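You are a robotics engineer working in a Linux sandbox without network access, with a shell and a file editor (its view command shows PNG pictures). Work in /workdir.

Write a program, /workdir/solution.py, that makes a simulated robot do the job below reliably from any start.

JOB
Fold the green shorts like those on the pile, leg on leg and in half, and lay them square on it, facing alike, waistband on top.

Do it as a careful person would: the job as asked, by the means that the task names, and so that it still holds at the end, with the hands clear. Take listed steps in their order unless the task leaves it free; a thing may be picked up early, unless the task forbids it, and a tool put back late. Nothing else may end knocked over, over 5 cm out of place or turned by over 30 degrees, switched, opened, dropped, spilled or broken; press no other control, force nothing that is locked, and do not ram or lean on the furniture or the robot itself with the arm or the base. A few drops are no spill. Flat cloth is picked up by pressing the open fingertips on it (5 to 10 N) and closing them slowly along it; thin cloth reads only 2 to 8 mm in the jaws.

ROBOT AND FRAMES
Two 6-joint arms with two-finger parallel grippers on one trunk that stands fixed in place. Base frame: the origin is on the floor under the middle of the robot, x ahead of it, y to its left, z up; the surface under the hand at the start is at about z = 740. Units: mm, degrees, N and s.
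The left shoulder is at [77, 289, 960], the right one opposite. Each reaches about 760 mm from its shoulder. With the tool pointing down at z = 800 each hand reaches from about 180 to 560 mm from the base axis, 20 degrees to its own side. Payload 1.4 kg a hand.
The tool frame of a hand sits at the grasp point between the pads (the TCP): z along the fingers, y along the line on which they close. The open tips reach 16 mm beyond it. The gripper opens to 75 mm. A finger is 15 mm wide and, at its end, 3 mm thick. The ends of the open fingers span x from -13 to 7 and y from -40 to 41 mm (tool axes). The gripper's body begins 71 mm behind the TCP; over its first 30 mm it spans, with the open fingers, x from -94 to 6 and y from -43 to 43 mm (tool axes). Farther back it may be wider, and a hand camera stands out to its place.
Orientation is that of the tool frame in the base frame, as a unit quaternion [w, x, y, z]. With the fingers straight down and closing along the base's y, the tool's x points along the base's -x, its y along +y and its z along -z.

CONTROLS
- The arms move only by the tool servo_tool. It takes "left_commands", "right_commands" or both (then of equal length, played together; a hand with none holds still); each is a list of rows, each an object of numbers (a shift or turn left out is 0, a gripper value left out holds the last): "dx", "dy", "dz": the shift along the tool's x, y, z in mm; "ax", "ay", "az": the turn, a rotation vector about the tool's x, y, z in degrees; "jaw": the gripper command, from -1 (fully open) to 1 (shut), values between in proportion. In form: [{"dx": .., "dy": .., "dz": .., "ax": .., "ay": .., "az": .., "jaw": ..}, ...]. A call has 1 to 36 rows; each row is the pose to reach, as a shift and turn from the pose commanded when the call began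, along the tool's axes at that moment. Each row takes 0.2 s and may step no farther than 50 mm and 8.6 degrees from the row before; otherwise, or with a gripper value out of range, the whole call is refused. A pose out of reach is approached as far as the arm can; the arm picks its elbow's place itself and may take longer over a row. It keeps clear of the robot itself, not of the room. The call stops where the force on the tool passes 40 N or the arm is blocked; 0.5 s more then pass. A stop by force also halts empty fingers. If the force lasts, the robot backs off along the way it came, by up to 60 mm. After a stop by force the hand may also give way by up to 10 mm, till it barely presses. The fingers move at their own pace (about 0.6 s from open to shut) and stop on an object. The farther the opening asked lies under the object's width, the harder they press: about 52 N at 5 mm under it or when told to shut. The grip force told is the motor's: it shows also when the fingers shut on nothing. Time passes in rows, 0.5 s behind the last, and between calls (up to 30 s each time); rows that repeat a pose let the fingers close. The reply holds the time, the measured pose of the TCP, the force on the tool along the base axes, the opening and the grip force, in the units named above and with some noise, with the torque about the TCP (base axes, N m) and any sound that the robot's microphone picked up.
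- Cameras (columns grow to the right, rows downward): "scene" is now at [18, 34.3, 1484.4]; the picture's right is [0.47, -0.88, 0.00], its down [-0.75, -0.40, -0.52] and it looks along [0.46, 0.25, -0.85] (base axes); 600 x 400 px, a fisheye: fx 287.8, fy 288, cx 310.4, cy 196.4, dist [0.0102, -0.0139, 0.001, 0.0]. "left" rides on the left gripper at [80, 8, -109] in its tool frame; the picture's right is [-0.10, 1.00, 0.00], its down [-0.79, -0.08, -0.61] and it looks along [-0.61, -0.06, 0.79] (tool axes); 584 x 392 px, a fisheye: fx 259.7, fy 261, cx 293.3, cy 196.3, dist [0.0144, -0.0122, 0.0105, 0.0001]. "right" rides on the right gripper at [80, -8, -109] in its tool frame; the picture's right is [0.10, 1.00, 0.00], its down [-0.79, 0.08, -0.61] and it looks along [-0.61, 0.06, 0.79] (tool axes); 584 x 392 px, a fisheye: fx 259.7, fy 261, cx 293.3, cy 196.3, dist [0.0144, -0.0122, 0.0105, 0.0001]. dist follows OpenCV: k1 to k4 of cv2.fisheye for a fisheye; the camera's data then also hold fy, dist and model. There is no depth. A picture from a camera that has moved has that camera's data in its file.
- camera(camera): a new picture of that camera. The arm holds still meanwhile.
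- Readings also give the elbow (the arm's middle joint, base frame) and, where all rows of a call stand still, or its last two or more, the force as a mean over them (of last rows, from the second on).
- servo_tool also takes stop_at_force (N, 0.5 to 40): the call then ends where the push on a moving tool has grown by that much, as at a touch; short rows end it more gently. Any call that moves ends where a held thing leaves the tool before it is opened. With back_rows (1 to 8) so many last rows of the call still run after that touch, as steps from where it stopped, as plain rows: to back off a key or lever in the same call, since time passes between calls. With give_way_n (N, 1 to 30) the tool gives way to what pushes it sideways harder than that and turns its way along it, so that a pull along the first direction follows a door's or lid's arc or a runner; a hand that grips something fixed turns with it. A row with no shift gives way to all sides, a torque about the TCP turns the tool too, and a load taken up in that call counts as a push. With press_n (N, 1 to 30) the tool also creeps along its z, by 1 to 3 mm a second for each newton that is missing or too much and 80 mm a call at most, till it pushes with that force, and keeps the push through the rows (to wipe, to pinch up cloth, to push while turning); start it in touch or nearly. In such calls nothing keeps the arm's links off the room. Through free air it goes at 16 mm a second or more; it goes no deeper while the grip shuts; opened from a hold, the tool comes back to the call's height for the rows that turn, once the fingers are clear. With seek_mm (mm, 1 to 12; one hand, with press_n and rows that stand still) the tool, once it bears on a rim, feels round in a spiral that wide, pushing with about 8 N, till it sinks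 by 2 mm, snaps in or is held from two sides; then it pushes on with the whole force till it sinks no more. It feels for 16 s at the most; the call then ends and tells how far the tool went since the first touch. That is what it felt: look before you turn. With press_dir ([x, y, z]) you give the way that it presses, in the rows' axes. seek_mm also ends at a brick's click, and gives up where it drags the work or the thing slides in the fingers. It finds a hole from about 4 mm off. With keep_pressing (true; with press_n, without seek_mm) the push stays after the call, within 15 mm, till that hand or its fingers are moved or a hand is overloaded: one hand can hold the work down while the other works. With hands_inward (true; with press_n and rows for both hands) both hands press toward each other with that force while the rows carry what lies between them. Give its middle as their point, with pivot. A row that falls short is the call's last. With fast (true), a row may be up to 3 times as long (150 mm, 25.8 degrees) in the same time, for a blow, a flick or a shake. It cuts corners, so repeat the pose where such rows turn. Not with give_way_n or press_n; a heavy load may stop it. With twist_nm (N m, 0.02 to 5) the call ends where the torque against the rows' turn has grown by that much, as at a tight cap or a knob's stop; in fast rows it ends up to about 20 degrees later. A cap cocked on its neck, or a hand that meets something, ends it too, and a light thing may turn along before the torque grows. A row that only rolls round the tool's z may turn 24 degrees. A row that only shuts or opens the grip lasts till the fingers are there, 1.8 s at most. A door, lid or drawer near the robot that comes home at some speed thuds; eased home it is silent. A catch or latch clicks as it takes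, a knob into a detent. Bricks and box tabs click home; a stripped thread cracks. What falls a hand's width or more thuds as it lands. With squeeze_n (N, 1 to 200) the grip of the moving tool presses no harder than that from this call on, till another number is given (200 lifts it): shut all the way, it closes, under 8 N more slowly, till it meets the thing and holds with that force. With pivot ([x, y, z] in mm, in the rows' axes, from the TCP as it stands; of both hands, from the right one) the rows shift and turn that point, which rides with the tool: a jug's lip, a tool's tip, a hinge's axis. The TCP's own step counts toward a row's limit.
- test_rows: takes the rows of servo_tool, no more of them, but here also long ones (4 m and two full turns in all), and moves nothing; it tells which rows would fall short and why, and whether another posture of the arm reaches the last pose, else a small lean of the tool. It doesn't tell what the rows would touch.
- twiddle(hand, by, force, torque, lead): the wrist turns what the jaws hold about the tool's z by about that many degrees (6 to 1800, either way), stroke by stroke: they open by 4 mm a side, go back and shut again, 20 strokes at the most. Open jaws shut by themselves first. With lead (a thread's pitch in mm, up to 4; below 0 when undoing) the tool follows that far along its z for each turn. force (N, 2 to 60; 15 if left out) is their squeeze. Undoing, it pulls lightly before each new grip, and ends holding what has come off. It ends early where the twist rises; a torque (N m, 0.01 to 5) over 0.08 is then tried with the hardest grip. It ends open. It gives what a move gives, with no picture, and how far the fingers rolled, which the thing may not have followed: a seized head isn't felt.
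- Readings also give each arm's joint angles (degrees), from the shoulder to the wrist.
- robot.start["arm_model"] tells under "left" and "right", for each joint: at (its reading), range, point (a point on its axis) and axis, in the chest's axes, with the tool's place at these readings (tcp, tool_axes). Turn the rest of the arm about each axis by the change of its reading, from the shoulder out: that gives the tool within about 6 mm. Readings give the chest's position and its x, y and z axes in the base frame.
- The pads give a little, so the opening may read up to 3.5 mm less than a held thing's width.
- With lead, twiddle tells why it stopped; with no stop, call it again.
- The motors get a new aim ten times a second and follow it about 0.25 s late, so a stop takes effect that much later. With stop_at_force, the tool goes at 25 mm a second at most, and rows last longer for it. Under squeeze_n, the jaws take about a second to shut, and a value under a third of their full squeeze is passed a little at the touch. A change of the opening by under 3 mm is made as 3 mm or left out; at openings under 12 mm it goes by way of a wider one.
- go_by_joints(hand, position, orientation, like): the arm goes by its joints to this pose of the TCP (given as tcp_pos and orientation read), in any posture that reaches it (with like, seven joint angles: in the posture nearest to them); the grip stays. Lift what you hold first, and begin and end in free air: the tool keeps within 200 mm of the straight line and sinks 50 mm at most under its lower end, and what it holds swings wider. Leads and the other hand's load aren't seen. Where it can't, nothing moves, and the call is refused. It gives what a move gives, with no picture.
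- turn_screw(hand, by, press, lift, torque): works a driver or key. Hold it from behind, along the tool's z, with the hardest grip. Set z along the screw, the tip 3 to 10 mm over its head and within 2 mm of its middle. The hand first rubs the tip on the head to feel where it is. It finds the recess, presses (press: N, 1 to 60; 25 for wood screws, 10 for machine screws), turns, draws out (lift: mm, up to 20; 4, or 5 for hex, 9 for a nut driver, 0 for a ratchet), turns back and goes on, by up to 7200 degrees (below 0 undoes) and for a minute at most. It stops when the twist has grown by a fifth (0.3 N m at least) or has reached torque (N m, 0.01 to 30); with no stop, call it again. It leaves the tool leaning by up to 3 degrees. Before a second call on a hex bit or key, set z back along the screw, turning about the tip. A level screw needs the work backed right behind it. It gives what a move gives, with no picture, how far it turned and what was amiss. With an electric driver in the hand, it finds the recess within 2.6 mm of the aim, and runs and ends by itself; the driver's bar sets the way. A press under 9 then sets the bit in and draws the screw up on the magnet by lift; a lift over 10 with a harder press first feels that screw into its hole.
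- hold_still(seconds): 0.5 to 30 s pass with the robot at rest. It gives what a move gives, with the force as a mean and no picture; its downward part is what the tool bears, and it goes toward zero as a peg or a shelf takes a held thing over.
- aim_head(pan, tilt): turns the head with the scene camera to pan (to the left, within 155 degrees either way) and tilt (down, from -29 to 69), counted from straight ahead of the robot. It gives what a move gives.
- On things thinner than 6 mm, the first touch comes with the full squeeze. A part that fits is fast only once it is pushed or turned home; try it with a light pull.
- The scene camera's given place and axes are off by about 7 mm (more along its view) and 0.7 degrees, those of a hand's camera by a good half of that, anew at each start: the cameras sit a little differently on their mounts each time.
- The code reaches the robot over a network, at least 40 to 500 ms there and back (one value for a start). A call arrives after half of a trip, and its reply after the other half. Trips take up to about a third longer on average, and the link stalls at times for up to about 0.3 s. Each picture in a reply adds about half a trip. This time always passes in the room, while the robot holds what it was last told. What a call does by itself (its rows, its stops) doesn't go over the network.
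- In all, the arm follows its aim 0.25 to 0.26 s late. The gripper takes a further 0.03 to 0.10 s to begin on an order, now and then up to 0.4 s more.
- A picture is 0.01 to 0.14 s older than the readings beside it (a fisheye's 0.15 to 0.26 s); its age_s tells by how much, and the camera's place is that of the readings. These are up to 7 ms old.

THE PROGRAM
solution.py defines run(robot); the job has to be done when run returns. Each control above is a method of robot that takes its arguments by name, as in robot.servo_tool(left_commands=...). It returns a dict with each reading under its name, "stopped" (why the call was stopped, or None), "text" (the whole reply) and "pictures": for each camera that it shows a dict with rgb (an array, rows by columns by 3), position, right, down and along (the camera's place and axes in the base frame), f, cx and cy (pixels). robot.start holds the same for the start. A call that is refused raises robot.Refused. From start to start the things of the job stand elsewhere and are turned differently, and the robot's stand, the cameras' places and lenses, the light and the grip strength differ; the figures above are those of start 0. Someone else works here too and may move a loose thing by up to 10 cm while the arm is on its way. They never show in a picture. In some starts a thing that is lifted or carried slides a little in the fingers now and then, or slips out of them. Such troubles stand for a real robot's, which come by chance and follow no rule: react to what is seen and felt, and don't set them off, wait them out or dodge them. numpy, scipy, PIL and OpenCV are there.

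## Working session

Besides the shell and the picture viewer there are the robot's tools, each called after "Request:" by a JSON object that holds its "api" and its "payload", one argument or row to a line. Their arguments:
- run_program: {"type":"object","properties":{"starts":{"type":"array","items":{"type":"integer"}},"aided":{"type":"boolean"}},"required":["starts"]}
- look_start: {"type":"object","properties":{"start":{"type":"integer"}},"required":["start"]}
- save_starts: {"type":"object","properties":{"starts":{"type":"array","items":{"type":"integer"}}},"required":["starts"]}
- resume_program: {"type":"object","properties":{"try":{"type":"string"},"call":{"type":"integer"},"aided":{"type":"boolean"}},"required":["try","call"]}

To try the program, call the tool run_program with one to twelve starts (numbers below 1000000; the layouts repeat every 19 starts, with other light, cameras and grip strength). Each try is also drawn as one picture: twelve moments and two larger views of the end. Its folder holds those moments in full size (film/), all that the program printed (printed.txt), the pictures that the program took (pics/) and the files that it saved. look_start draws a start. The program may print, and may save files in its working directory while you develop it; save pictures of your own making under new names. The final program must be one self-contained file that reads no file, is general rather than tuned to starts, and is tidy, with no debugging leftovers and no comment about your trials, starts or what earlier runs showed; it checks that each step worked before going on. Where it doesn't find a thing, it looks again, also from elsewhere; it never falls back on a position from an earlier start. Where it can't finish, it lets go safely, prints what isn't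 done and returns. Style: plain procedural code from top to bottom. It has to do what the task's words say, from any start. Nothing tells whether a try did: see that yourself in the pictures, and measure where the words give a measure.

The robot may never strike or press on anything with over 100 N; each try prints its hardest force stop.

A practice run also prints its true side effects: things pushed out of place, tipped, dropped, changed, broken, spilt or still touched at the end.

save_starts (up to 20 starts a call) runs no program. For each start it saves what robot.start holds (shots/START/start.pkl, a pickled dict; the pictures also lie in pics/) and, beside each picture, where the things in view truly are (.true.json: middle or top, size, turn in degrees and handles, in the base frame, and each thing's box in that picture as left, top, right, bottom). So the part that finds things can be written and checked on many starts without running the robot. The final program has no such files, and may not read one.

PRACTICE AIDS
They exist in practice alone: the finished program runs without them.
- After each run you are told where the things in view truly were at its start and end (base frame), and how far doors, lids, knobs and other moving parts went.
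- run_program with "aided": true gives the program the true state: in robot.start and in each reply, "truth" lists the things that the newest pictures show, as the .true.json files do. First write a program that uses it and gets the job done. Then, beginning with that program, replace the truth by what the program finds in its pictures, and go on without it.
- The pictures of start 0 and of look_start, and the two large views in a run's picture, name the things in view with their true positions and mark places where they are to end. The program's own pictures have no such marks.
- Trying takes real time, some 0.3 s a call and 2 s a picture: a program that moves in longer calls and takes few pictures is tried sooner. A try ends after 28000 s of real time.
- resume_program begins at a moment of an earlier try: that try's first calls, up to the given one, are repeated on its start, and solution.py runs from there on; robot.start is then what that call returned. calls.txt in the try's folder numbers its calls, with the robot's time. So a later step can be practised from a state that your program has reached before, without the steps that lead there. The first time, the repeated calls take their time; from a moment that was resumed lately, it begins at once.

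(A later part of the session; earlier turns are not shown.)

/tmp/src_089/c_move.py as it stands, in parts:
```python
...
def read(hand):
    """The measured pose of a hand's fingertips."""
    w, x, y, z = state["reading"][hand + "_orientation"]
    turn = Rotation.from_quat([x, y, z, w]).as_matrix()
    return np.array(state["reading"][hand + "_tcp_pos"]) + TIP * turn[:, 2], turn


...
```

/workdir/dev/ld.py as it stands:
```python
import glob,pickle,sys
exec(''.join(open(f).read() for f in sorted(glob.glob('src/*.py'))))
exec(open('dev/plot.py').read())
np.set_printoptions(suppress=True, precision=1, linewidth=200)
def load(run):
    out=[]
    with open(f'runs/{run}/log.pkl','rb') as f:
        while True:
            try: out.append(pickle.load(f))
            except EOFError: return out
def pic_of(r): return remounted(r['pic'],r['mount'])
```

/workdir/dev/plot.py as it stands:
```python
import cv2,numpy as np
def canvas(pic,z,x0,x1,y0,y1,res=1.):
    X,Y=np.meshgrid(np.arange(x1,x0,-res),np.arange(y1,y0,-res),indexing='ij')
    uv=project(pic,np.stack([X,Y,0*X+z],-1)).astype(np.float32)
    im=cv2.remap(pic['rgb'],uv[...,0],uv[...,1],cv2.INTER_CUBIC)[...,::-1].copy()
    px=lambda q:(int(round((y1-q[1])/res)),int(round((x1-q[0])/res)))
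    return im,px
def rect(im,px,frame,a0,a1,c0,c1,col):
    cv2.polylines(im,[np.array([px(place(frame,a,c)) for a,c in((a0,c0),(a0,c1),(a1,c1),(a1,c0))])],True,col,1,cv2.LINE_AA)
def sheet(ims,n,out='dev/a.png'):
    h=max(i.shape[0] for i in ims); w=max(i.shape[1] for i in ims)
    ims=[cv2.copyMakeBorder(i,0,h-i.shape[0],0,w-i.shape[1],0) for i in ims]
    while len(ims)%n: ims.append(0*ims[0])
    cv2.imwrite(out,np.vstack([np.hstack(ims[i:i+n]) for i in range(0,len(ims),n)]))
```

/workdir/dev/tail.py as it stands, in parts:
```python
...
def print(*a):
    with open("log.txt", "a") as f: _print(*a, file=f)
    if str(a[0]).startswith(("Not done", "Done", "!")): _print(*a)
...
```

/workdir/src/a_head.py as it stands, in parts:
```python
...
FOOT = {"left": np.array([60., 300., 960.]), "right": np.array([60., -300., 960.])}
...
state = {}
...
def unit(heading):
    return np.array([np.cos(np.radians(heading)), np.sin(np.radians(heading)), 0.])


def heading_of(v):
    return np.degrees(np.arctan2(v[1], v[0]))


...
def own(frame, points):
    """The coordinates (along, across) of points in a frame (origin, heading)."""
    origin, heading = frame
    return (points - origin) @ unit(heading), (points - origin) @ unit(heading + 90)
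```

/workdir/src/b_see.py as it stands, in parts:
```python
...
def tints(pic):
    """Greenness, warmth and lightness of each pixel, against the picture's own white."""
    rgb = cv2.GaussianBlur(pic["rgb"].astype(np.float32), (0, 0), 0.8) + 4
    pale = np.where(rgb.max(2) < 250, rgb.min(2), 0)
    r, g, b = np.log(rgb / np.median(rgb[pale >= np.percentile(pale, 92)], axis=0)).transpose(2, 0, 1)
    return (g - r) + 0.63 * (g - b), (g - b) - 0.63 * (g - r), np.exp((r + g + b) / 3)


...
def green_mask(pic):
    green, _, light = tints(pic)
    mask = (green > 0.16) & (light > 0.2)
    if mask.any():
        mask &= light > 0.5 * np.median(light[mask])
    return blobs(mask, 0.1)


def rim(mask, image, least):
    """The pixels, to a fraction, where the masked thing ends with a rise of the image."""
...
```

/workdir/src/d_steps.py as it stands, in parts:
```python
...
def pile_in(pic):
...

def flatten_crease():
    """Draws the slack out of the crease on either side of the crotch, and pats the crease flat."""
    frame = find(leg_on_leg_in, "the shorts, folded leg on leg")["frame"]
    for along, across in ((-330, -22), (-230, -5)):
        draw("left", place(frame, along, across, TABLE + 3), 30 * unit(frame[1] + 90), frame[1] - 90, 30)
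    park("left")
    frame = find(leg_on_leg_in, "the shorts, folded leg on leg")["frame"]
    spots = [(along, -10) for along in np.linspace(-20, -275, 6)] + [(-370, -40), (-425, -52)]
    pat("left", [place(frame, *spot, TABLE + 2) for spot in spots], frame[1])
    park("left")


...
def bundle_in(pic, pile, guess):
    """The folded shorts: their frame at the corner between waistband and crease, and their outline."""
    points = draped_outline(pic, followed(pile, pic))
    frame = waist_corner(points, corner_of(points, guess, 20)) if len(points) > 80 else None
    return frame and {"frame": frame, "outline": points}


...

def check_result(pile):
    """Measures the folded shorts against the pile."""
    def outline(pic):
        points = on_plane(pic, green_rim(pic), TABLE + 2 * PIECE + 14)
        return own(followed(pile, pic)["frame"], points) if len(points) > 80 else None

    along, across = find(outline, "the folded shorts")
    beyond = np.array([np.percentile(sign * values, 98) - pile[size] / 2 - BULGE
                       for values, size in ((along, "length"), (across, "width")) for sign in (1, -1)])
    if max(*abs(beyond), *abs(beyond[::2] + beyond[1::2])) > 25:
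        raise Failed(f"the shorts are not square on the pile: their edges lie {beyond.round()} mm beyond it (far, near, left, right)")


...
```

View /workdir/dev/a.png

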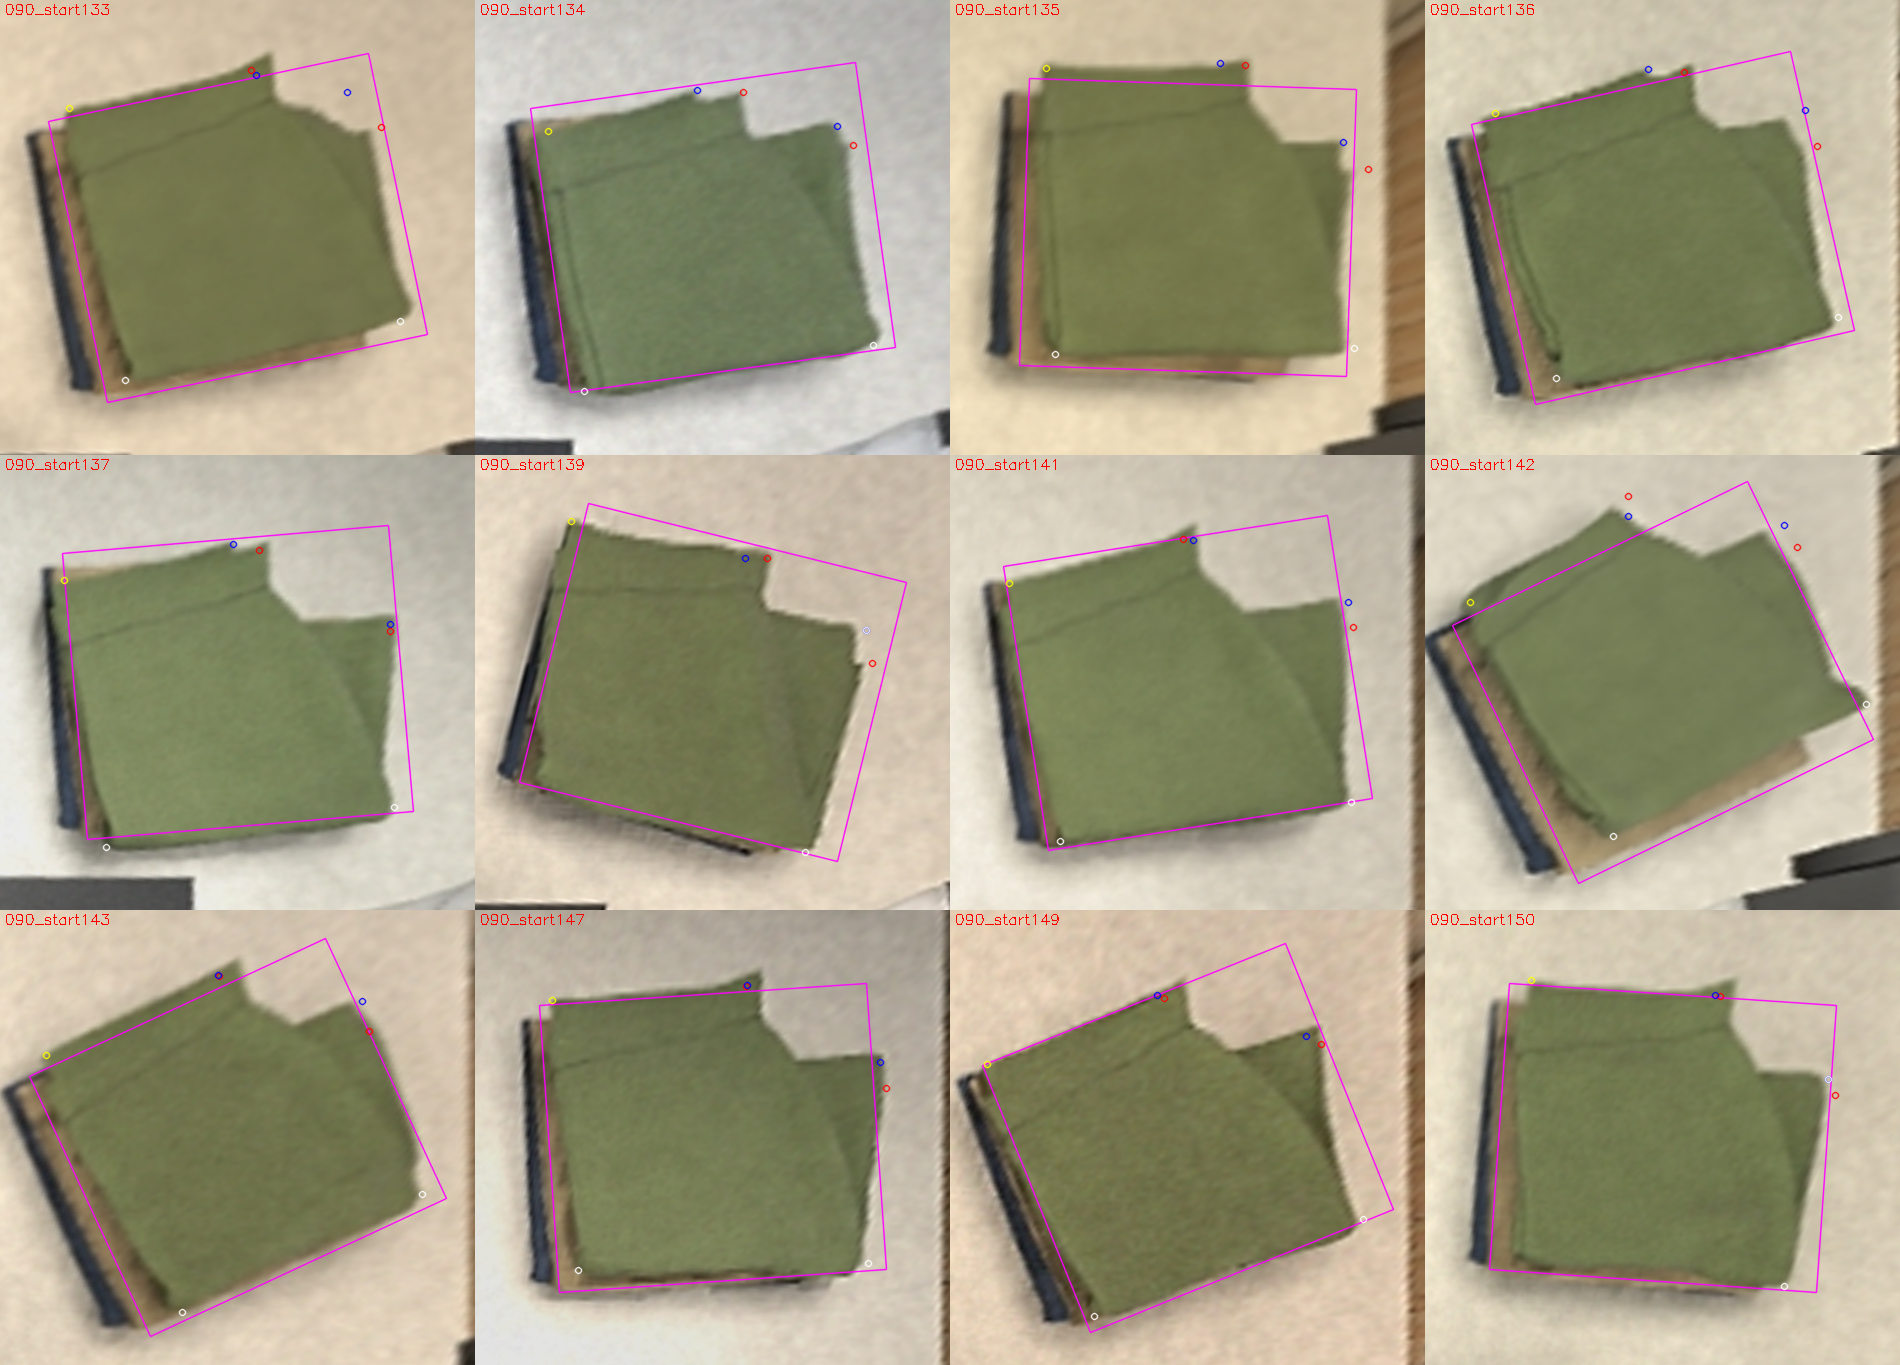

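```bash
cd /workdir && python3 dev/d6.py 090 7 | cut -c1-175 | grep -v "pile seen"
```

```text
090_start133 12
   p(2,4,0.0) lay_o tip ( 112, 103) neck ( 274, 403) z  5 seen ( 265, 412) h  17.4 seen  19.1 mid ( 170, 237) true a   23..325 c   66..403 seen a   28..339 c   53..402
   p(2,4,0.0) lay_o tip (  29,  67) neck ( 269, 310) z  6 seen ( 263, 320) h   1.2 seen   2.1 mid ( 124, 181) true a    6..273 c   11..310 seen a    5..284 c    5..320
   p(2,4,0.0) lay_o tip ( -18,  25) neck ( 235, 255) z  5 seen ( 229, 265) h  -2.3 seen  -2.2 mid (  85, 136) true a  -24..235 c  -33..265 seen a  -36..236 c  -48..269
   p(2,4,0.0) lay_o tip (-100,-111) neck ( 153, 144) z 34 seen ( 153, 156) h   0.7 seen   0.9 mid (   8,  17) true a -107..155 c -146..144 seen a -114..171 c -143..157
   p(2,4,0.0) lay_o tip (-106,-121) neck ( 147, 134) z 36 seen ( 143, 148) h   0.4 seen   1.9 mid (   1,   7) true a -114..148 c -156..134 seen a -120..162 c -168..148
   p(2,4,0.0) flatt tip             neck ( 147, 135) z 36 seen ( 144, 148) h   0.4 seen   1.7 mid (   1,   7) true a -114..148 c -156..135 seen a -122..162 c -161..148
   p(2,4,0.0) check tip             neck ( 146, 136) z 35 seen ( 143, 148) h  -0.1 seen   1.9 mid (   0,   7) true a -122..146 c -156..137 seen a -128..161 c -145..149
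090_start134 8
   p(2,4,0.5) lay_o tip ( 124, 115) neck ( 272, 402) z 16 seen ( 264, 417) h  20.0 seen  20.0 mid ( 175, 239) true a   32..338 c   73..412 seen a   36..334 c   27..407
   p(2,4,0.5) lay_o tip (  40,  79) neck ( 267, 317) z 19 seen ( 263, 337) h   3.7 seen   5.2 mid ( 131, 191) true a   14..283 c   16..330 seen a    9..282 c   13..330
   p(2,4,0.5) lay_o tip ( -16,  43) neck ( 238, 258) z 22 seen ( 236, 276) h  -4.4 seen  -2.3 mid (  91, 150) true a  -16..240 c  -23..284 seen a  -27..245 c  -24..282
   p(2,4,0.5) lay_o tip (-103,-100) neck ( 134, 159) z 53 seen ( 133, 183) h   4.6 seen   6.7 mid (   0,  31) true a -117..156 c -129..173 seen a -126..158 c -134..174
   p(2,4,0.5) lay_o tip (-121,-112) neck ( 125, 139) z 53 seen ( 123, 163) h   2.8 seen   4.3 mid ( -13,  16) true a -127..143 c -146..153 seen a -136..139 c -147..157
   p(2,4,0.5) flatt tip             neck ( 125, 139) z 53 seen ( 123, 163) h   3.1 seen   4.4 mid ( -13,  16) true a -128..143 c -146..153 seen a -137..140 c -155..157
   p(2,4,0.5) check tip             neck ( 114, 145) z 45 seen ( 112, 170) h   3.4 seen   5.3 mid ( -19,  18) true a -140..134 c -146..159 seen a -146..130 c -142..165
090_start135 -2
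   p(3,4,0.0) lay_o tip (  83,  73) neck ( 268, 372) z 15 seen ( 259, 380) h  13.9 seen  15.4 mid ( 148, 205) true a   -0..314 c   24..372 seen a    6..321 c   34..369
   p(3,4,0.0) lay_o tip (  20,  61) neck ( 274, 310) z 17 seen ( 267, 319) h  -0.7 seen   0.5 mid ( 118, 178) true a   -4..274 c   -7..310 seen a   -3..279 c    6..319
   p(3,4,0.0) lay_o tip ( -23,  14) neck ( 239, 251) z 17 seen ( 230, 260) h  -4.4 seen  -3.0 mid (  80, 130) true a  -33..239 c  -55..258 seen a  -42..240 c  -50..267
   p(3,4,0.0) lay_o tip ( -96,-111) neck ( 171, 151) z 45 seen ( 170, 160) h  -0.7 seen  -2.1 mid (  13,  22) true a -107..171 c -158..151 seen a -108..190 c -157..165
   p(3,4,0.0) lay_o tip ( -99,-124) neck ( 164, 145) z 48 seen ( 166, 152) h   0.5 seen  -1.1 mid (  10,  13) true a -114..166 c -165..145 seen a -113..182 c -175..155
   p(3,4,0.0) flatt tip             neck ( 155, 139) z 49 seen ( 157, 149) h   2.3 seen   2.7 mid (   4,   2) true a -121..163 c -173..139 seen a -120..175 c -165..147
   p(3,4,0.0) check tip             neck ( 149, 142) z 48 seen ( 153, 157) h   2.9 seen   3.4 mid (   2,   4) true a -127..160 c -173..142 seen a -130..175 c -164..154
090_start136 13
   p(2,6,0.5) lay_o tip ( 121, 123) neck ( 288, 414) z 12 seen ( 277, 430) h  15.4 seen  18.9 mid ( 177, 247) true a   40..337 c   67..423 seen a   39..349 c   52..420
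   p(2,6,0.5) lay_o tip (  36,  88) neck ( 278, 322) z 13 seen ( 270, 341) h  -0.6 seen   3.2 mid ( 129, 195) true a   17..282 c   16..332 seen a   13..289 c   18..338
   p(2,6,0.5) lay_o tip ( -14,  43) neck ( 241, 265) z 14 seen ( 235, 282) h  -4.3 seen  -2.3 mid (  87, 149) true a  -18..241 c  -26..275 seen a  -33..239 c  -34..287
   p(2,6,0.5) lay_o tip ( -95,-100) neck ( 157, 154) z 43 seen ( 157, 171) h   0.8 seen   2.3 mid (   9,  26) true a -103..164 c -145..164 seen a -111..169 c -135..172
   p(2,6,0.5) lay_o tip (-102,-110) neck ( 150, 145) z 44 seen ( 149, 168) h   0.8 seen   3.8 mid (   3,  16) true a -109..160 c -154..156 seen a -116..165 c -142..164
   p(2,6,0.5) flatt tip             neck ( 145, 131) z 44 seen ( 139, 158) h  -0.4 seen   4.6 mid (  -6,   6) true a -121..152 c -163..141 seen a -132..158 c -153..151
   p(2,6,0.5) check tip             neck ( 145, 133) z 42 seen ( 139, 162) h  -1.0 seen   4.1 mid (  -6,   8) true a -123..152 c -164..142 seen a -138..156 c -153..157
090_start137 5
   p(3,4,0.5) lay_o tip ( 143,  84) neck ( 210, 409) z 10 seen ( 201, 417) h  34.0 seen  35.8 mid ( 159, 219) true a   -1..316 c   53..416 seen a    6..322 c   20..413
   p(3,4,0.5) lay_o tip (  55,  57) neck ( 233, 348) z 11 seen ( 226, 358) h  14.4 seen  16.6 mid ( 121, 186) true a  -15..280 c   15..357 seen a  -11..288 c   11..354
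   p(3,4,0.5) lay_o tip (  -6,  27) neck ( 219, 295) z 11 seen ( 211, 306) h   5.2 seen   7.8 mid (  84, 152) true a  -36..236 c  -20..304 seen a  -36..241 c  -21..304
   p(3,4,0.5) lay_o tip (-113,-109) neck ( 125, 175) z 40 seen ( 119, 190) h   5.7 seen   8.3 mid ( -12,  31) true a -131..148 c -137..185 seen a -134..151 c -137..181
   p(3,4,0.5) lay_o tip (-131,-121) neck ( 114, 157) z 44 seen ( 110, 174) h   4.3 seen   6.8 mid ( -26,  17) true a -143..134 c -153..167 seen a -145..133 c -160..171
   p(3,4,0.5) flatt tip             neck ( 114, 157) z 44 seen ( 110, 174) h   4.3 seen   6.8 mid ( -27,  17) true a -144..134 c -153..167 seen a -147..132 c -164..171
   p(3,4,0.5) check tip             neck ( 113, 159) z 43 seen ( 109, 175) h   3.7 seen   6.9 mid ( -28,  19) true a -148..134 c -152..168 seen a -151..132 c -164..173
090_start139 -14
   p(2,5,0.0) lay_o tip ( 122,  50) neck ( 163, 387) z 14 seen ( 152, 389) h  38.1 seen  40.6 mid ( 130, 192) true a  -28..295 c   19..387 seen a  -23..286 c  -10..385
   p(2,5,0.0) lay_o tip (  61,  21) neck ( 199, 332) z 15 seen ( 187, 337) h  21.6 seen  24.3 mid ( 113, 156) true a  -27..268 c  -19..332 seen a  -28..273 c  -20..330
   p(2,5,0.0) lay_o tip (  -5,   5) neck ( 213, 272) z 16 seen ( 200, 278) h   5.5 seen   8.6 mid (  84, 126) true a  -27..231 c  -50..272 seen a  -47..237 c  -38..274
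   p(2,5,0.0) lay_o tip (-108, -94) neck ( 129, 176) z 47 seen ( 120, 183) h   2.9 seen   5.8 mid (  -8,  35) true a -113..139 c -138..176 seen a -127..143 c -128..176
   p(2,5,0.0) lay_o tip (-113,-104) neck ( 121, 169) z 50 seen ( 112, 178) h   4.1 seen   6.3 mid ( -14,  26) true a -121..134 c -145..169 seen a -135..134 c -135..170
   p(2,5,0.0) flatt tip             neck ( 121, 169) z 49 seen ( 111, 179) h   4.1 seen   6.9 mid ( -15,  26) true a -121..134 c -145..169 seen a -138..134 c -142..170
   p(2,5,0.0) check tip             neck ( 118, 171) z 45 seen ( 110, 179) h   3.3 seen   5.8 mid ( -17,  27) true a -137..129 c -145..171 seen a -145..131 c -136..171
090_start141 9
   p(2,6,0.5) lay_o tip ( 134,  85) neck ( 222, 410) z  5 seen ( 211, 423) h  33.9 seen  33.7 mid ( 163, 218) true a    4..317 c   49..412 seen a   10..324 c   22..410
   p(2,6,0.5) lay_o tip (  47,  61) neck ( 253, 328) z  6 seen ( 245, 344) h  11.6 seen  12.0 mid ( 128, 174) true a    2..288 c  -16..328 seen a    4..295 c    2..335
   p(2,6,0.5) lay_o tip ( -15,  47) neck ( 242, 274) z  6 seen ( 236, 288) h   0.4 seen  -0.6 mid (  89, 148) true a  -12..244 c  -42..283 seen a  -25..248 c  -26..291
   p(2,6,0.5) lay_o tip (-105, -95) neck ( 136, 177) z 33 seen ( 135, 192) h   7.7 seen   7.4 mid (  -0,  29) true a -117..160 c -151..178 seen a -116..174 c -137..183
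   p(2,6,0.5) lay_o tip (-125,-109) neck ( 127, 155) z 37 seen ( 123, 173) h   5.3 seen   5.0 mid ( -15,  13) true a -128..143 c -167..155 seen a -131..152 c -165..169
   p(2,6,0.5) flatt tip             neck ( 127, 155) z 37 seen ( 121, 174) h   5.3 seen   5.4 mid ( -16,  13) true a -138..143 c -166..155 seen a -136..151 c -168..168
   p(2,6,0.5) check tip             neck ( 122, 156) z 35 seen ( 119, 175) h   5.3 seen   5.9 mid ( -18,  14) true a -139..138 c -166..157 seen a -142..148 c -172..171
090_start142 26
   p(2,4,0.5) lay_o tip (  77, 119) neck ( 282, 402) z 17 seen ( 279, 408) h  10.6 seen  11.0 mid ( 154, 245) true a   33..318 c   65..402 seen a   26..317 c   54..402
   p(2,4,0.5) lay_o tip (   6,  59) neck ( 254, 320) z 18 seen ( 251, 327) h   2.9 seen   3.7 mid ( 109, 182) true a    0..264 c   10..320 seen a  -13..264 c  -25..325
   p(2,4,0.5) lay_o tip ( -30,  17) neck ( 231, 263) z 17 seen ( 227, 270) h  -1.4 seen  -0.5 mid (  79, 136) true a  -17..231 c  -38..264 seen a  -45..232 c  -73..272
   p(2,4,0.5) lay_o tip (-105,-122) neck ( 165, 138) z 46 seen ( 165, 149) h   1.5 seen   1.4 mid (  15,   5) true a -105..170 c -168..138 seen a -107..171 c -227..152
   p(2,4,0.5) lay_o tip (-109,-128) neck ( 162, 132) z 48 seen ( 163, 144) h   1.7 seen   1.6 mid (  12,  -0) true a -108..168 c -173..132 seen a -110..169 c -230..146
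   p(2,4,0.5) flatt tip             neck ( 161, 129) z 47 seen ( 161, 139) h   1.5 seen   1.3 mid (  10,  -5) true a -111..166 c -174..129 seen a -117..165 c -202..141
   p(2,4,0.5) check tip             neck ( 152, 133) z 35 seen ( 160, 149) h   7.7 seen   3.2 mid (  13,  -2) true a -113..176 c -174..133 seen a -114..175 c -211..148
090_start143 25
   p(2,3,0.5) lay_o tip (  64, 124) neck ( 297, 337) z  6 seen ( 294, 351) h   0.5 seen   2.0 mid ( 144, 207) true a   42..299 c   34..342 seen a   33..306 c   25..350
   p(2,3,0.5) lay_o tip (  12,  89) neck ( 268, 281) z  6 seen ( 264, 295) h  -5.3 seen  -3.6 mid ( 104, 168) true a    2..268 c   -6..308 seen a   -3..266 c  -12..303
   p(2,3,0.5) lay_o tip ( -30,  35) neck ( 218, 236) z  6 seen ( 215, 247) h  -2.8 seen  -2.3 mid (  60, 119) true a  -45..218 c  -52..243 seen a  -53..217 c  -72..252
   p(2,3,0.5) lay_o tip ( -93, -83) neck ( 157, 143) z 38 seen ( 159, 157) h  -0.1 seen   1.6 mid (   2,  13) true a -114..157 c -155..143 seen a -113..163 c -208..159
   p(2,3,0.5) lay_o tip ( -99, -94) neck ( 150, 133) z 39 seen ( 151, 148) h  -0.1 seen   1.9 mid (  -4,   3) true a -120..150 c -165..133 seen a -120..157 c -217..147
   p(2,3,0.5) flatt tip             neck ( 150, 133) z 38 seen ( 150, 148) h  -0.1 seen   2.5 mid (  -5,   3) true a -126..150 c -165..133 seen a -128..156 c -200..149
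   p(2,3,0.5) check tip             neck ( 151, 134) z 37 seen ( 151, 152) h  -0.5 seen   2.3 mid (  -5,   3) true a -130..151 c -165..134 seen a -132..156 c -203..153
090_start147 4
   p(4,2,0.0) lay_o tip ( 169,  87) neck ( 205, 402) z  5 seen ( 198, 406) h  39.7 seen  41.4 mid ( 173, 200) true a    6..329 c   48..402 seen a   13..334 c  -21..397
   p(4,2,0.0) lay_o tip (  81,  50) neck ( 265, 323) z  5 seen ( 257, 330) h  12.8 seen  15.6 mid ( 148, 157) true a   12..306 c  -23..323 seen a   16..320 c  -21..322
   p(4,2,0.0) lay_o tip (  13,  48) neck ( 280, 244) z  5 seen ( 275, 253) h  -6.5 seen  -4.2 mid ( 117, 127) true a   15..280 c  -59..262 seen a    7..279 c  -50..261
   p(4,2,0.0) lay_o tip (-105, -80) neck ( 151, 153) z 38 seen ( 152, 163) h   0.6 seen   1.6 mid (   0,  16) true a -107..153 c -164..153 seen a -113..170 c -171..163
   p(4,2,0.0) lay_o tip (-110, -92) neck ( 143, 144) z 38 seen ( 138, 154) h   0.9 seen   3.0 mid (  -7,   5) true a -115..146 c -173..144 seen a -120..162 c -189..154
   p(4,2,0.0) flatt tip             neck ( 143, 144) z 38 seen ( 139, 155) h   0.9 seen   2.8 mid (  -8,   6) true a -132..146 c -172..144 seen a -132..162 c -189..155
   p(4,2,0.0) check tip             neck ( 143, 145) z 37 seen ( 139, 155) h  -0.0 seen   2.6 mid (  -9,   7) true a -132..144 c -171..145 seen a -140..162 c -190..155
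090_start149 22
   p(1,4,0.5) lay_o tip ( 150, 171) neck ( 284, 449) z  6 seen ( 277, 456) h  21.4 seen  22.2 mid ( 188, 269) true a   56..350 c   89..449 seen a   57..356 c   52..447
   p(1,4,0.5) lay_o tip (  67, 125) neck ( 289, 350) z  7 seen ( 282, 359) h   3.4 seen   4.6 mid ( 143, 210) true a   35..300 c   27..350 seen a   34..308 c   30..358
   p(1,4,0.5) lay_o tip (  11,  98) neck ( 262, 290) z  9 seen ( 255, 300) h  -5.2 seen  -4.0 mid (  99, 173) true a   -4..262 c   -5..309 seen a   -4..258 c   -6..310
   p(1,4,0.5) lay_o tip ( -27,  42) neck ( 209, 247) z  8 seen ( 201, 256) h  -2.0 seen  -0.8 mid (  55, 122) true a  -42..209 c  -51..252 seen a  -52..206 c  -75..259
   p(1,4,0.5) lay_o tip ( -98, -75) neck ( 139, 154) z 40 seen ( 136, 164) h   1.0 seen   2.7 mid ( -11,  21) true a -121..143 c -152..154 seen a -126..145 c -202..166
   p(1,4,0.5) flatt tip             neck ( 138, 152) z 40 seen ( 135, 162) h   1.2 seen   2.5 mid ( -13,  19) true a -136..142 c -153..152 seen a -138..144 c -166..163
   p(1,4,0.5) check tip             neck ( 139, 153) z 39 seen ( 136, 167) h  -1.5 seen   1.6 mid ( -16,  22) true a -137..139 c -153..153 seen a -145..141 c -171..167
090_start150 -4
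   p(4,4,1.0) lay_o tip ( 142,  66) neck ( 163, 374) z  5 seen ( 150, 381) h  43.7 seen  44.8 mid ( 139, 180) true a  -30..290 c   27..374 seen a  -26..298 c  -20..372
   p(4,4,1.0) lay_o tip (  61,  25) neck ( 227, 294) z  6 seen ( 212, 306) h  15.3 seen  18.4 mid ( 117, 131) true a  -26..274 c  -36..294 seen a  -20..285 c  -41..297
   p(4,4,1.0) lay_o tip (  -5,  19) neck ( 235, 224) z  6 seen ( 223, 236) h  -1.8 seen   0.0 mid (  84, 102) true a  -29..235 c  -74..224 seen a  -33..238 c  -59..240
   p(4,4,1.0) lay_o tip ( -89, -77) neck ( 151, 146) z 40 seen ( 150, 159) h   0.9 seen   1.7 mid (   2,  15) true a -112..154 c -154..146 seen a -111..181 c -142..160
   p(4,4,1.0) lay_o tip ( -95, -88) neck ( 143, 138) z 40 seen ( 135, 151) h   1.8 seen   3.3 mid (  -4,   6) true a -121..149 c -164..138 seen a -119..167 c -156..151
   p(4,4,1.0) flatt tip             neck ( 143, 138) z 39 seen ( 136, 151) h   1.8 seen   3.1 mid (  -4,   7) true a -122..149 c -164..138 seen a -126..169 c -156..152
   p(4,4,1.0) check tip             neck ( 143, 137) z 39 seen ( 134, 152) h  -0.7 seen   2.4 mid (  -7,   6) true a -135..143 c -164..138 seen a -137..162 c -156..153
```

```bash
cd /workdir && awk '/===== fold_in_half/,/===== flatten_bundle/' runs/090_start142/log.txt | grep -v TRUTH | cut -c1-200 | tail -52; cat dev/b6.py dev/d2.py dev/d8.py
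```

```text
 119 servo t=239.9 [39s] L [444 299 744] [-92  18   3] F=[ 0  0 11] M=-0.01 w=9.4 g=39 | R [428  90 753] [-73 -29   5] F=[-2 -1 16] M=0.09 w=7.2 g=42  
 120 servo t=241.4 [27s] L [446 298 747] [-92  18   4] F=[0 1 2] M=-0.07 w=8.3 g=54 | R [431  88 760] [-71 -37   8] F=[-1  0  4] M=0.08 w=7.2 g=42  
 121 servo t=246.1 [151s] L [ 568  146 1041] [-73  12  33] F=[-1  1 -3] M=0.02 w=7.2 g=49 | R [ 631  -67 1043] [-71   5  43] F=[0 2 0] M=0.11 w=6.8 g=40  
 122 servo t=251.8 [146s] L [271  51 775] [-73  20  11] F=[ 0 -1  2] M=-0.03 w=7.2 g=49 | R [ 339 -156  776] [-71  -4  12] F=[0 0 1] M=-0.04 w=6.8 g=39  
 123 servo t=253.0 [31s] L [269  53 774] [-73  20  11] F=[0 0 1] M=-0.03 w=36.4 g=0  
 124 servo t=254.7 [30s] L [235  65 851] [-72  17  10] F=[ 2  0 -2] M=0.04 w=36.4 g=0  
 125 servo t=260.3 [145s] L [  90  590 1002] [74  0  0] F=[ 0 -2 -2] M=-0.03 w=74.9 g=0  
===== lay_on_pile after call 125
 126 look#20 scene
      bundle_in {'frame': [[475.1, 164.1, 0.0], 23.4]}
 127 look#21 scene
      bundle_in {'frame': [[475.4, 164.1, 0.0], 23.3]}
      plan from [23.3, [-118.7, -97.5], {'frame': [[405.4, -723.8, 0.0], 26.5], 'length': 273.6, 'width': 300.5}] dist 745 end [[348.6, -866.5, 0.0], 29.0]
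 128 servo t=264.6 [64s] R [ 422 -349  823] [-43   0  24] F=[-3  3  0] M=-0.01 w=6.5 g=39  
 129 look#22 scene
      bundle_in {'frame': [[423.4, -3.6, 0.0], 45.2]}
      plan from [45.2, [-112.9, -100.6], {'frame': [[405.4, -723.8, 0.0], 26.5], 'length': 273.6, 'width': 300.5}] dist 534 end [[355.3, -866.4, 0.0], 29.0]
 130 servo t=268.0 [61s] R [ 450 -497  835] [-44   0  25] F=[-2  2 -2] M=0.01 w=6.5 g=39  
 131 look#23 scene
      bundle_in {'frame': [[451.2, -153.1, 0.0], 45.5]}
      plan from [45.5, [-113.1, -98.4], {'frame': [[405.4, -723.8, 0.0], 26.5], 'length': 273.6, 'width': 300.5}] dist 380 end [[354.0, -864.5, 0.0], 29.0]
 132 servo t=271.1 [40s] R [ 422 -587  832] [-53   0  25] F=[-2  4 -2] M=0.06 w=6.5 g=39  
 133 look#24 scene
      bundle_in {'frame': [[476.7, -238.7, 0.0], 37.2]}
      plan from [37.2, [-120.7, -102.8], {'frame': [[405.4, -723.8, 0.0], 26.5], 'length': 273.6, 'width': 300.5}] dist 295 end [[349.2, -872.0, 0.0], 28.7]
 134 servo t=273.9 [35s] R [ 385 -672  831] [-59   6  25] F=[-1  2 -1] M=0.02 w=6.5 g=39  
 135 look#25 scene
      bundle_in {'frame': [[487.7, -323.7, 0.0], 29.6]}
      plan from [29.6, [-127.9, -110.3], {'frame': [[405.4, -723.8, 0.0], 26.5], 'length': 273.6, 'width': 300.5}] dist 213 end [[346.4, -882.0, 0.0], 28.7]
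 136 servo t=276.3 [38s] R [ 371 -726  833] [-64  12  25] F=[-1  4 -1] M=-0.00 w=6.5 g=39  
 137 look#26 scene
      bundle_in {'frame': [[490.6, -385.6, 0.0], 25.5]}
      plan from [25.5, [-121.5, -113.4], {'frame': [[405.4, -723.8, 0.0], 26.5], 'length': 273.6, 'width': 300.5}] dist 156 end [[353.2, -881.5, 0.0], 28.5]
 138 servo t=278.7 [38s] R [ 368 -784  817] [-63  24  23] F=[1 2 1] M=-0.03 w=6.5 g=39  
      plan from [27.8, [-121.5, -113.4], {'frame': [[405.4, -723.8, 0.0], 26.5], 'length': 273.6, 'width': 300.5}] dist 99 end [[353.6, -881.6, 0.0], 28.5]
 139 servo t=280.0 [17s] R [ 363 -815  813] [-62  29  21] F=[-2  7  0] M=-0.10 w=6.8 g=39  
      plan from [27.8, [-121.5, -113.4], {'frame': [[405.4, -723.8, 0.0], 26.5], 'length': 273.6, 'width': 300.5}] dist 67 end [[353.7, -881.6, 0.0], 28.5]
 140 servo t=281.3 [16s] R [ 363 -846  809] [-64  35  17] F=[-2  8  2] M=-0.19 w=6.8 g=40  
      plan from [29.4, [-121.5, -113.4], {'frame': [[405.4, -723.8, 0.0], 26.5], 'length': 273.6, 'width': 300.5}] dist 37 end [[354.1, -881.6, 0.0], 28.5]
 141 servo t=282.6 [22s] R [ 364 -883  810] [-63  44  19] F=[-2  8  4] M=-0.15 w=6.8 g=40  
 142 look#27 scene
      bundle_in {'frame': [[487.9, -522.4, 0.0], 27.4]}
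      plan from [27.4, [-130.9, -119.4], {'frame': [[405.4, -723.8, 0.0], 26.5], 'length': 273.6, 'width': 300.5}] dist 11 end [[354.6, -890.0, 0.0], 25.5]
 143 servo t=284.3 [17s] R [ 363 -891  808] [-65  45  21] F=[0 5 7] M=-0.21 w=6.8 g=41  
 144 look#28 scene
      bundle_in {'frame': [[487.5, -527.4, 0.0], 27.9]}
      plan from [27.9, [-134.2, -118.9], {'frame': [[405.4, -723.8, 0.0], 26.5], 'length': 273.6, 'width': 300.5}] dist 10 end [[354.3, -893.9, 0.0], 25.8]
 145 servo t=286.0 [12s] R [ 363 -894  809] [-67  45  21] F=[0 6 6] M=-0.17 w=6.8 g=41  
 146 servo t=287.3 [17s] R [ 343 -911  797] [-67  46  16] F=[0 2 3] M=-0.11 w=36.0 g=0  
 147 servo t=289.1 [17s] R [ 318 -920  863] [-67  50  15] F=[0 2 0] M=-0.02 w=36.0 g=0  
 148 servo t=291.9 [3s] R [  94 -593  999] [-75   0   0] F=[ 0 -3  1] M=0.00 w=74.9 g=0  
===== flatten_bundle after call 148
# gathers tow data
exec(open('dev/ld.py').read())
D={}
for f in sorted(sum([glob.glob(f'runs/{p}*/log.pkl') for p in sys.argv[1].split(',')],[])):
    d=f[5:-8]; A=load(d); L=[r for r in A if r['cam']=='scene' and r['stage'] in ('lay_on_pile','flatten_bundle')]
    if not L or d=='052_start8': continue
    T={t['name']:t for q in A for t in q['truth'] or []}
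    b=max([t for k,t in T.items() if k.startswith('folded')],key=lambda t:t['centre'][2]); fr=(np.array(b['centre'],float)*[1,1,0],b['yaw']+90)
    D[d]=rows=[]
    for r in L:
        t=[t for t in r['truth'] or [] if t['name']=='green shorts'][0]; Q=np.array([*t['own_corners'],t['neck'],*t['corners']],float)
        state['reading']=r['reading']; pic=pic_of(r)
        rows.append(dict(Q=Q,mid=np.array(t['centre'],float),tw=heading_of(Q[4]-Q[2])-90,tip=read('right')[0],held=holds('right'),fr=fr,
            pic={k:v for k,v in pic.items() if k!='rgb'},pixels=rim(green_mask(pic),-tints(pic)[0],0.2)))
pickle.dump(D,open('dev/tow.pkl','wb'))
exec(open('dev/b7.py').read().split('bins=')[0])
D={d:r for d,r in D.items() if sum(x['held'] for x in r)>3}
for d,rows in D.items():
    for r in rows:
        P=outline(r,(0,60)); r['F']=waist_corner(P,corner_of(P,r['tw']+3,20)); r['P']=P
        r['g']=np.array(own(r['F'],r['tip']))
    H=[r for r in rows if r['held']]
    for r in H: r['togo']=np.linalg.norm((r['tip']-place(r['fr'],-100,-90))[:2])
pickle.dump(D,open('dev/tow2.pkl','wb'))
exec(open('dev/ld.py').read())
D=pickle.load(open('dev/tow2.pkl','rb'))
M=[]
for j,(d,rows) in enumerate(D.items()):
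    H=[r for r in rows if r['held']]
    dh=np.mean([r['F'][1]-r['tw'] for r in H[1:] if r['togo']>190])
    for r,q in zip(H[1:],H[2:]):
        dv=(q['tip']-r['tip'])*[1,1,0]
        if np.linalg.norm(dv)>10: M.append([(r['togo']+q['togo'])/2,np.linalg.norm(dv),heading_of(dv),r['tw']+dh,q['tw']+dh,j])
M=np.array(M)
def pred(m,Dg,A):
    h=m[:,3].copy()
    for _ in range(8): h+=np.degrees(m[:,1]/8*np.sin(np.radians(m[:,2]-h-Dg))/A)
    return h-m[:,4]
for lo,hi in ((0,60),(60,130),(130,200),(200,280),(280,380),(380,2000),(0,2000)):
    m=M[(M[:,0]>=lo)&(M[:,0]<hi)]
    s=least_squares(lambda v:pred(m,*v),[-128,200],x_scale=[1,10])
    print(lo,hi,len(m),'step',m[:,1].mean().round(),s.x,'rms',s.fun.std().round(1),'mean steer',np.mean((m[:,2]-(m[:,3]+m[:,4])/2+128+180)%360-180).round())
```

```bash
cd /workdir && cat > dev/g1.py <<'E'
# blind stretch data
exec(open('dev/ld.py').read())
import ast
D=[]
for d in sorted(sum([glob.glob(f'runs/{p}*') for p in sys.argv[1].split(',')],[])):
    A=load(d[5:]); txt=open(d+'/log.txt').read(); txt=txt[txt.index('===== lay_on_pile'):txt.index('===== flatten_bundle')]
    T={t['name']:t for q in A for t in q['truth'] or []}
    b=max([t for k,t in T.items() if k.startswith('folded')],key=lambda t:t['centre'][2]); fr=(np.array(b['centre'],float)*[1,1,0],b['yaw']+90)
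    pile=pile_in(pic_of([r for r in A if r['cam']=='scene' and r['stage']=='flatten_crease'][-1]))
    looks=[]
    for r in A:
        if r['cam']=='scene' and r['stage'] in ('lay_on_pile','flatten_bundle','check_result'):
            t=[t for t in r['truth'] if t['name']=='green shorts'][0]; Q=np.array([*t['own_corners'],t['neck'],*t['corners']],float)
            state['reading']=r['reading']; tw=heading_of(Q[4]-Q[2])-90; pic=pic_of(r); B=bundle_in(pic,pile,tw+3)
            looks.append(dict(n=r['n'],stage=r['stage'],Q=Q,mid=np.array(t['centre'],float)*[1,1,0],tw=tw,tip=read('right')[0],turn=read('right')[1],F=B['frame'],P=B['outline'],
                              pic={k:v for k,v in pic.items() if k!='rgb'},pixels=rim(green_mask(pic),-tints(pic)[0],0.2)))
    moves=[(int(m[1]),np.array(m[2].split(),float)) for m in re.finditer(r'(\d+) servo t=\S+ \S+ R \[([^\]]*)\].* w=(\d\.\d|1\d\.\d) ',txt)]
    plans=[(float(m[1]),ast.literal_eval(m[2]),txt[:m.start()].count(' servo ')) for m in re.finditer(r'dist (\d+) end (\[.*\])',txt)]
    D.append(dict(d=d[5:],fr=fr,pile=pile,looks=looks,moves=moves,plans=plans))
pickle.dump(D,open('dev/g1.pkl','wb'))
E
python3 dev/g1.py 086,088,089,090
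cat > dev/g2.py <<'E'
exec(open('dev/ld.py').read())
D=pickle.load(open('dev/g1.pkl','rb'))
def reg(y,name,**X):
    A=np.array([np.ones(len(y)),*X.values()]).T; b=np.linalg.lstsq(A,y,rcond=None)[0]; res=y-A@b
    H=np.diag(A@np.linalg.pinv(A)); loo=np.sqrt(((res/(1-H))**2).mean())
    s=np.sqrt((res**2).sum()/(len(y)-A.shape[1])); se=s*np.sqrt(np.diag(np.linalg.inv(A.T@A)))
    print(f'{name:8s} sd {y.std(ddof=1):.2f} -> loo {loo:.2f}  c {b[0]:.2f}',' '.join(f'{k} {v:.2f}±{e:.2f}' for k,v,e in zip(X,b[1:],se[1:])))
    return res
R=[]
for r in D:
    L=[l for l in r['looks'] if l['stage']=='lay_on_pile']; k=max(i for i in range(len(L)-1) if L[i+1]['n']-L[i]['n']>2)
    a,b=L[k],L[k+1]; r['a'],r['b'],r['e']=a,b,r['looks'][-1]; r['k']=k; r['L']=L
    r['path']=[a['tip'],*[p for n,p in r['moves'] if a['n']<n<b['n']]]
    i=sum(n<b['n'] for n,p in r['moves'])-1; r['plan']=[p for p in r['plans'] if p[2]==i][-1][1]
def roll(h,path,Dg=-128,A=235):
    for p,q in zip(path,path[1:]):
        for _ in range(6): h+=np.degrees((q-p)/6@unit(h+Dg+90)/A)
    return h
if __name__=='__main__' and len(sys.argv)<2:
  for r in D:
    a,b,fr=r['a'],r['b'],r['fr']
    ga,gb=np.array(own((a['mid'],a['tw']),a['tip'])),np.array(own((b['mid'],b['tw']),b['tip']))
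    g0=np.array(own((r['L'][0]['mid'],r['L'][0]['tw']),r['L'][0]['tip']))
    tr=np.array(own((np.array(r['plan'][0]),fr[1]),b['tip']))
    print(f"{r['d']:13s} pile {fr[1]:4.0f} r {np.linalg.norm((b['tip']-FOOT['right'])[:2]):4.0f} grip {g0.round()} {ga.round()} change {(gb-ga).round()} track {tr.round()} h0 {a['tw']-fr[1]:5.1f} seen+{a['F'][1]-a['tw']:4.1f} h err {b['tw']-roll(a['F'][1],r['path']):5.1f} seen mid {np.round(own(a['F'],a['mid']))} end {np.round(own(fr,b['mid']))}")
E
python3 dev/g2.py
```

```text
086_start10   pile   25 r  578 grip [ -96. -106.] [-89. -94.] change [-11.  -8.] track [3. 2.] h0   2.8 seen+-0.8 h err  -2.6 seen mid [-154. -137.] end [-10.  18.]
086_start13   pile  -22 r  284 grip [ -95. -105.] [ -94. -102.] change [-14. -10.] track [-0.  3.] h0  10.5 seen+ 1.8 h err   0.3 seen mid [-146. -136.] end [-8. 29.]
086_start3    pile   13 r  506 grip [ -82. -103.] [-89. -96.] change [-11. -15.] track [1. 0.] h0   1.2 seen+ 0.6 h err  -3.0 seen mid [-148. -135.] end [-6. 26.]
086_start9    pile   26 r  643 grip [-99. -95.] [-116. -103.] change [-12.   0.] track [ 2. -3.] h0   6.4 seen+-0.6 h err   1.2 seen mid [-161. -143.] end [-25.  10.]
088_start114  pile   12 r  478 grip [-96. -99.] [ -99. -106.] change [-13. -11.] track [3. 2.] h0   4.2 seen+-1.9 h err   2.4 seen mid [-151. -135.] end [-14.  31.]
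088_start118  pile    5 r  406 grip [-87. -97.] [ -94. -115.] change [-15. -10.] track [ 2. -0.] h0  -1.9 seen+ 0.2 h err   0.0 seen mid [-142. -138.] end [-4. 25.]
088_start119  pile  -13 r  381 grip [ -90. -104.] [ -94. -107.] change [ -6. -11.] track [1. 1.] h0   1.6 seen+ 4.1 h err  -1.8 seen mid [-152. -134.] end [-24.  31.]
088_start121  pile   13 r  427 grip [ -95. -104.] [-97. -96.] change [ -9. -10.] track [2. 1.] h0  -2.4 seen+ 0.3 h err   1.0 seen mid [-144. -143.] end [-13.  24.]
088_start122  pile    9 r  455 grip [ -91. -100.] [-101. -114.] change [-14. -11.] track [3. 1.] h0   4.5 seen+ 1.3 h err   2.5 seen mid [-144. -134.] end [-14.  37.]
088_start125  pile    4 r  514 grip [ -94. -100.] [ -96. -103.] change [-16. -13.] track [9. 9.] h0   5.5 seen+ 1.1 h err   0.6 seen mid [-154. -141.] end [-10.  35.]
089_start126  pile    6 r  465 grip [ -94. -108.] [ -96. -101.] change [-6. -5.] track [2. 4.] h0   5.1 seen+ 1.7 h err   1.6 seen mid [-147. -141.] end [-5. 21.]
089_start128  pile    4 r  417 grip [-100.  -89.] [-99. -78.] change [-10.  -5.] track [2. 2.] h0  -6.1 seen+-0.3 h err   5.9 seen mid [-142. -138.] end [ 1. 25.]
089_start129  pile   22 r  496 grip [-93. -96.] [-96. -99.] change [-10. -13.] track [4. 6.] h0   1.4 seen+ 3.2 h err  -0.6 seen mid [-152. -132.] end [-7. 41.]
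089_start130  pile   22 r  532 grip [ -88. -104.] [-80. -92.] change [ -9. -13.] track [5. 2.] h0   0.6 seen+ 1.7 h err  -0.4 seen mid [-149. -132.] end [-5. 34.]
089_start131  pile   -4 r  373 grip [-89. -84.] [-91. -75.] change [-2. -6.] track [1. 5.] h0  -3.6 seen+ 1.7 h err   1.5 seen mid [-135. -135.] end [ 5. 23.]
089_start132  pile    5 r  378 grip [-94. -95.] [-93. -81.] change [ -5. -10.] track [-1.  0.] h0  -9.1 seen+-1.1 h err   4.0 seen mid [-142. -136.] end [-5. 27.]
090_start133  pile   12 r  494 grip [ -97. -108.] [ -99. -115.] change [-10. -12.] track [0. 0.] h0  -2.3 seen+ 0.1 h err  -1.5 seen mid [-138. -134.] end [ 8. 17.]
090_start134  pile    8 r  492 grip [ -93. -101.] [ -98. -115.] change [-16.  -8.] track [3. 6.] h0  -4.4 seen+ 2.1 h err   2.7 seen mid [-140. -132.] end [ 0. 31.]
090_start135  pile   -2 r  524 grip [ -90. -111.] [ -94. -123.] change [-14. -12.] track [2. 3.] h0  -4.4 seen+ 1.3 h err  -2.5 seen mid [-144. -138.] end [13. 22.]
090_start136  pile   13 r  519 grip [ -90. -115.] [ -93. -113.] change [-13. -11.] track [2. 2.] h0  -4.3 seen+ 2.0 h err  -2.0 seen mid [-143. -139.] end [ 9. 26.]
090_start137  pile    5 r  401 grip [ -90. -103.] [-100. -117.] change [-14. -12.] track [1. 0.] h0   5.2 seen+ 2.6 h err   2.3 seen mid [-147. -135.] end [-12.  31.]
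090_start139  pile  -14 r  407 grip [ -97. -105.] [-100. -112.] change [ -7. -12.] track [-2.  0.] h0   5.5 seen+ 3.1 h err   1.3 seen mid [-137. -133.] end [-8. 35.]
090_start141  pile    9 r  454 grip [-99. -86.] [-105. -100.] change [-15.  -9.] track [4. 2.] h0   0.4 seen+-1.0 h err   4.6 seen mid [-145. -142.] end [-0. 29.]
090_start142  pile   26 r  658 grip [ -95. -107.] [-106. -122.] change [-17.  -1.] track [ 8. -6.] h0  -1.4 seen+ 0.9 h err  -3.1 seen mid [-147. -135.] end [15.  5.]
090_start143  pile   25 r  577 grip [ -87. -103.] [-86. -88.] change [-9. -9.] track [3. 0.] h0  -2.8 seen+ 0.5 h err  -3.0 seen mid [-150. -134.] end [ 2. 13.]
090_start147  pile    4 r  422 grip [ -94. -103.] [-95. -90.] change [-11.  -5.] track [-1.  0.] h0  -6.5 seen+ 2.3 h err   1.2 seen mid [-148. -137.] end [ 0. 16.]
090_start149  pile   22 r  529 grip [-89. -94.] [-79. -83.] change [ -9. -11.] track [-6. -3.] h0  -2.0 seen+ 1.2 h err  -0.9 seen mid [-145. -136.] end [-11.  21.]
090_start150  pile   -4 r  382 grip [-87. -98.] [-86. -86.] change [-6. -5.] track [1. 2.] h0  -1.8 seen+ 1.8 h err  -0.0 seen mid [-139. -134.] end [ 2. 15.]
```

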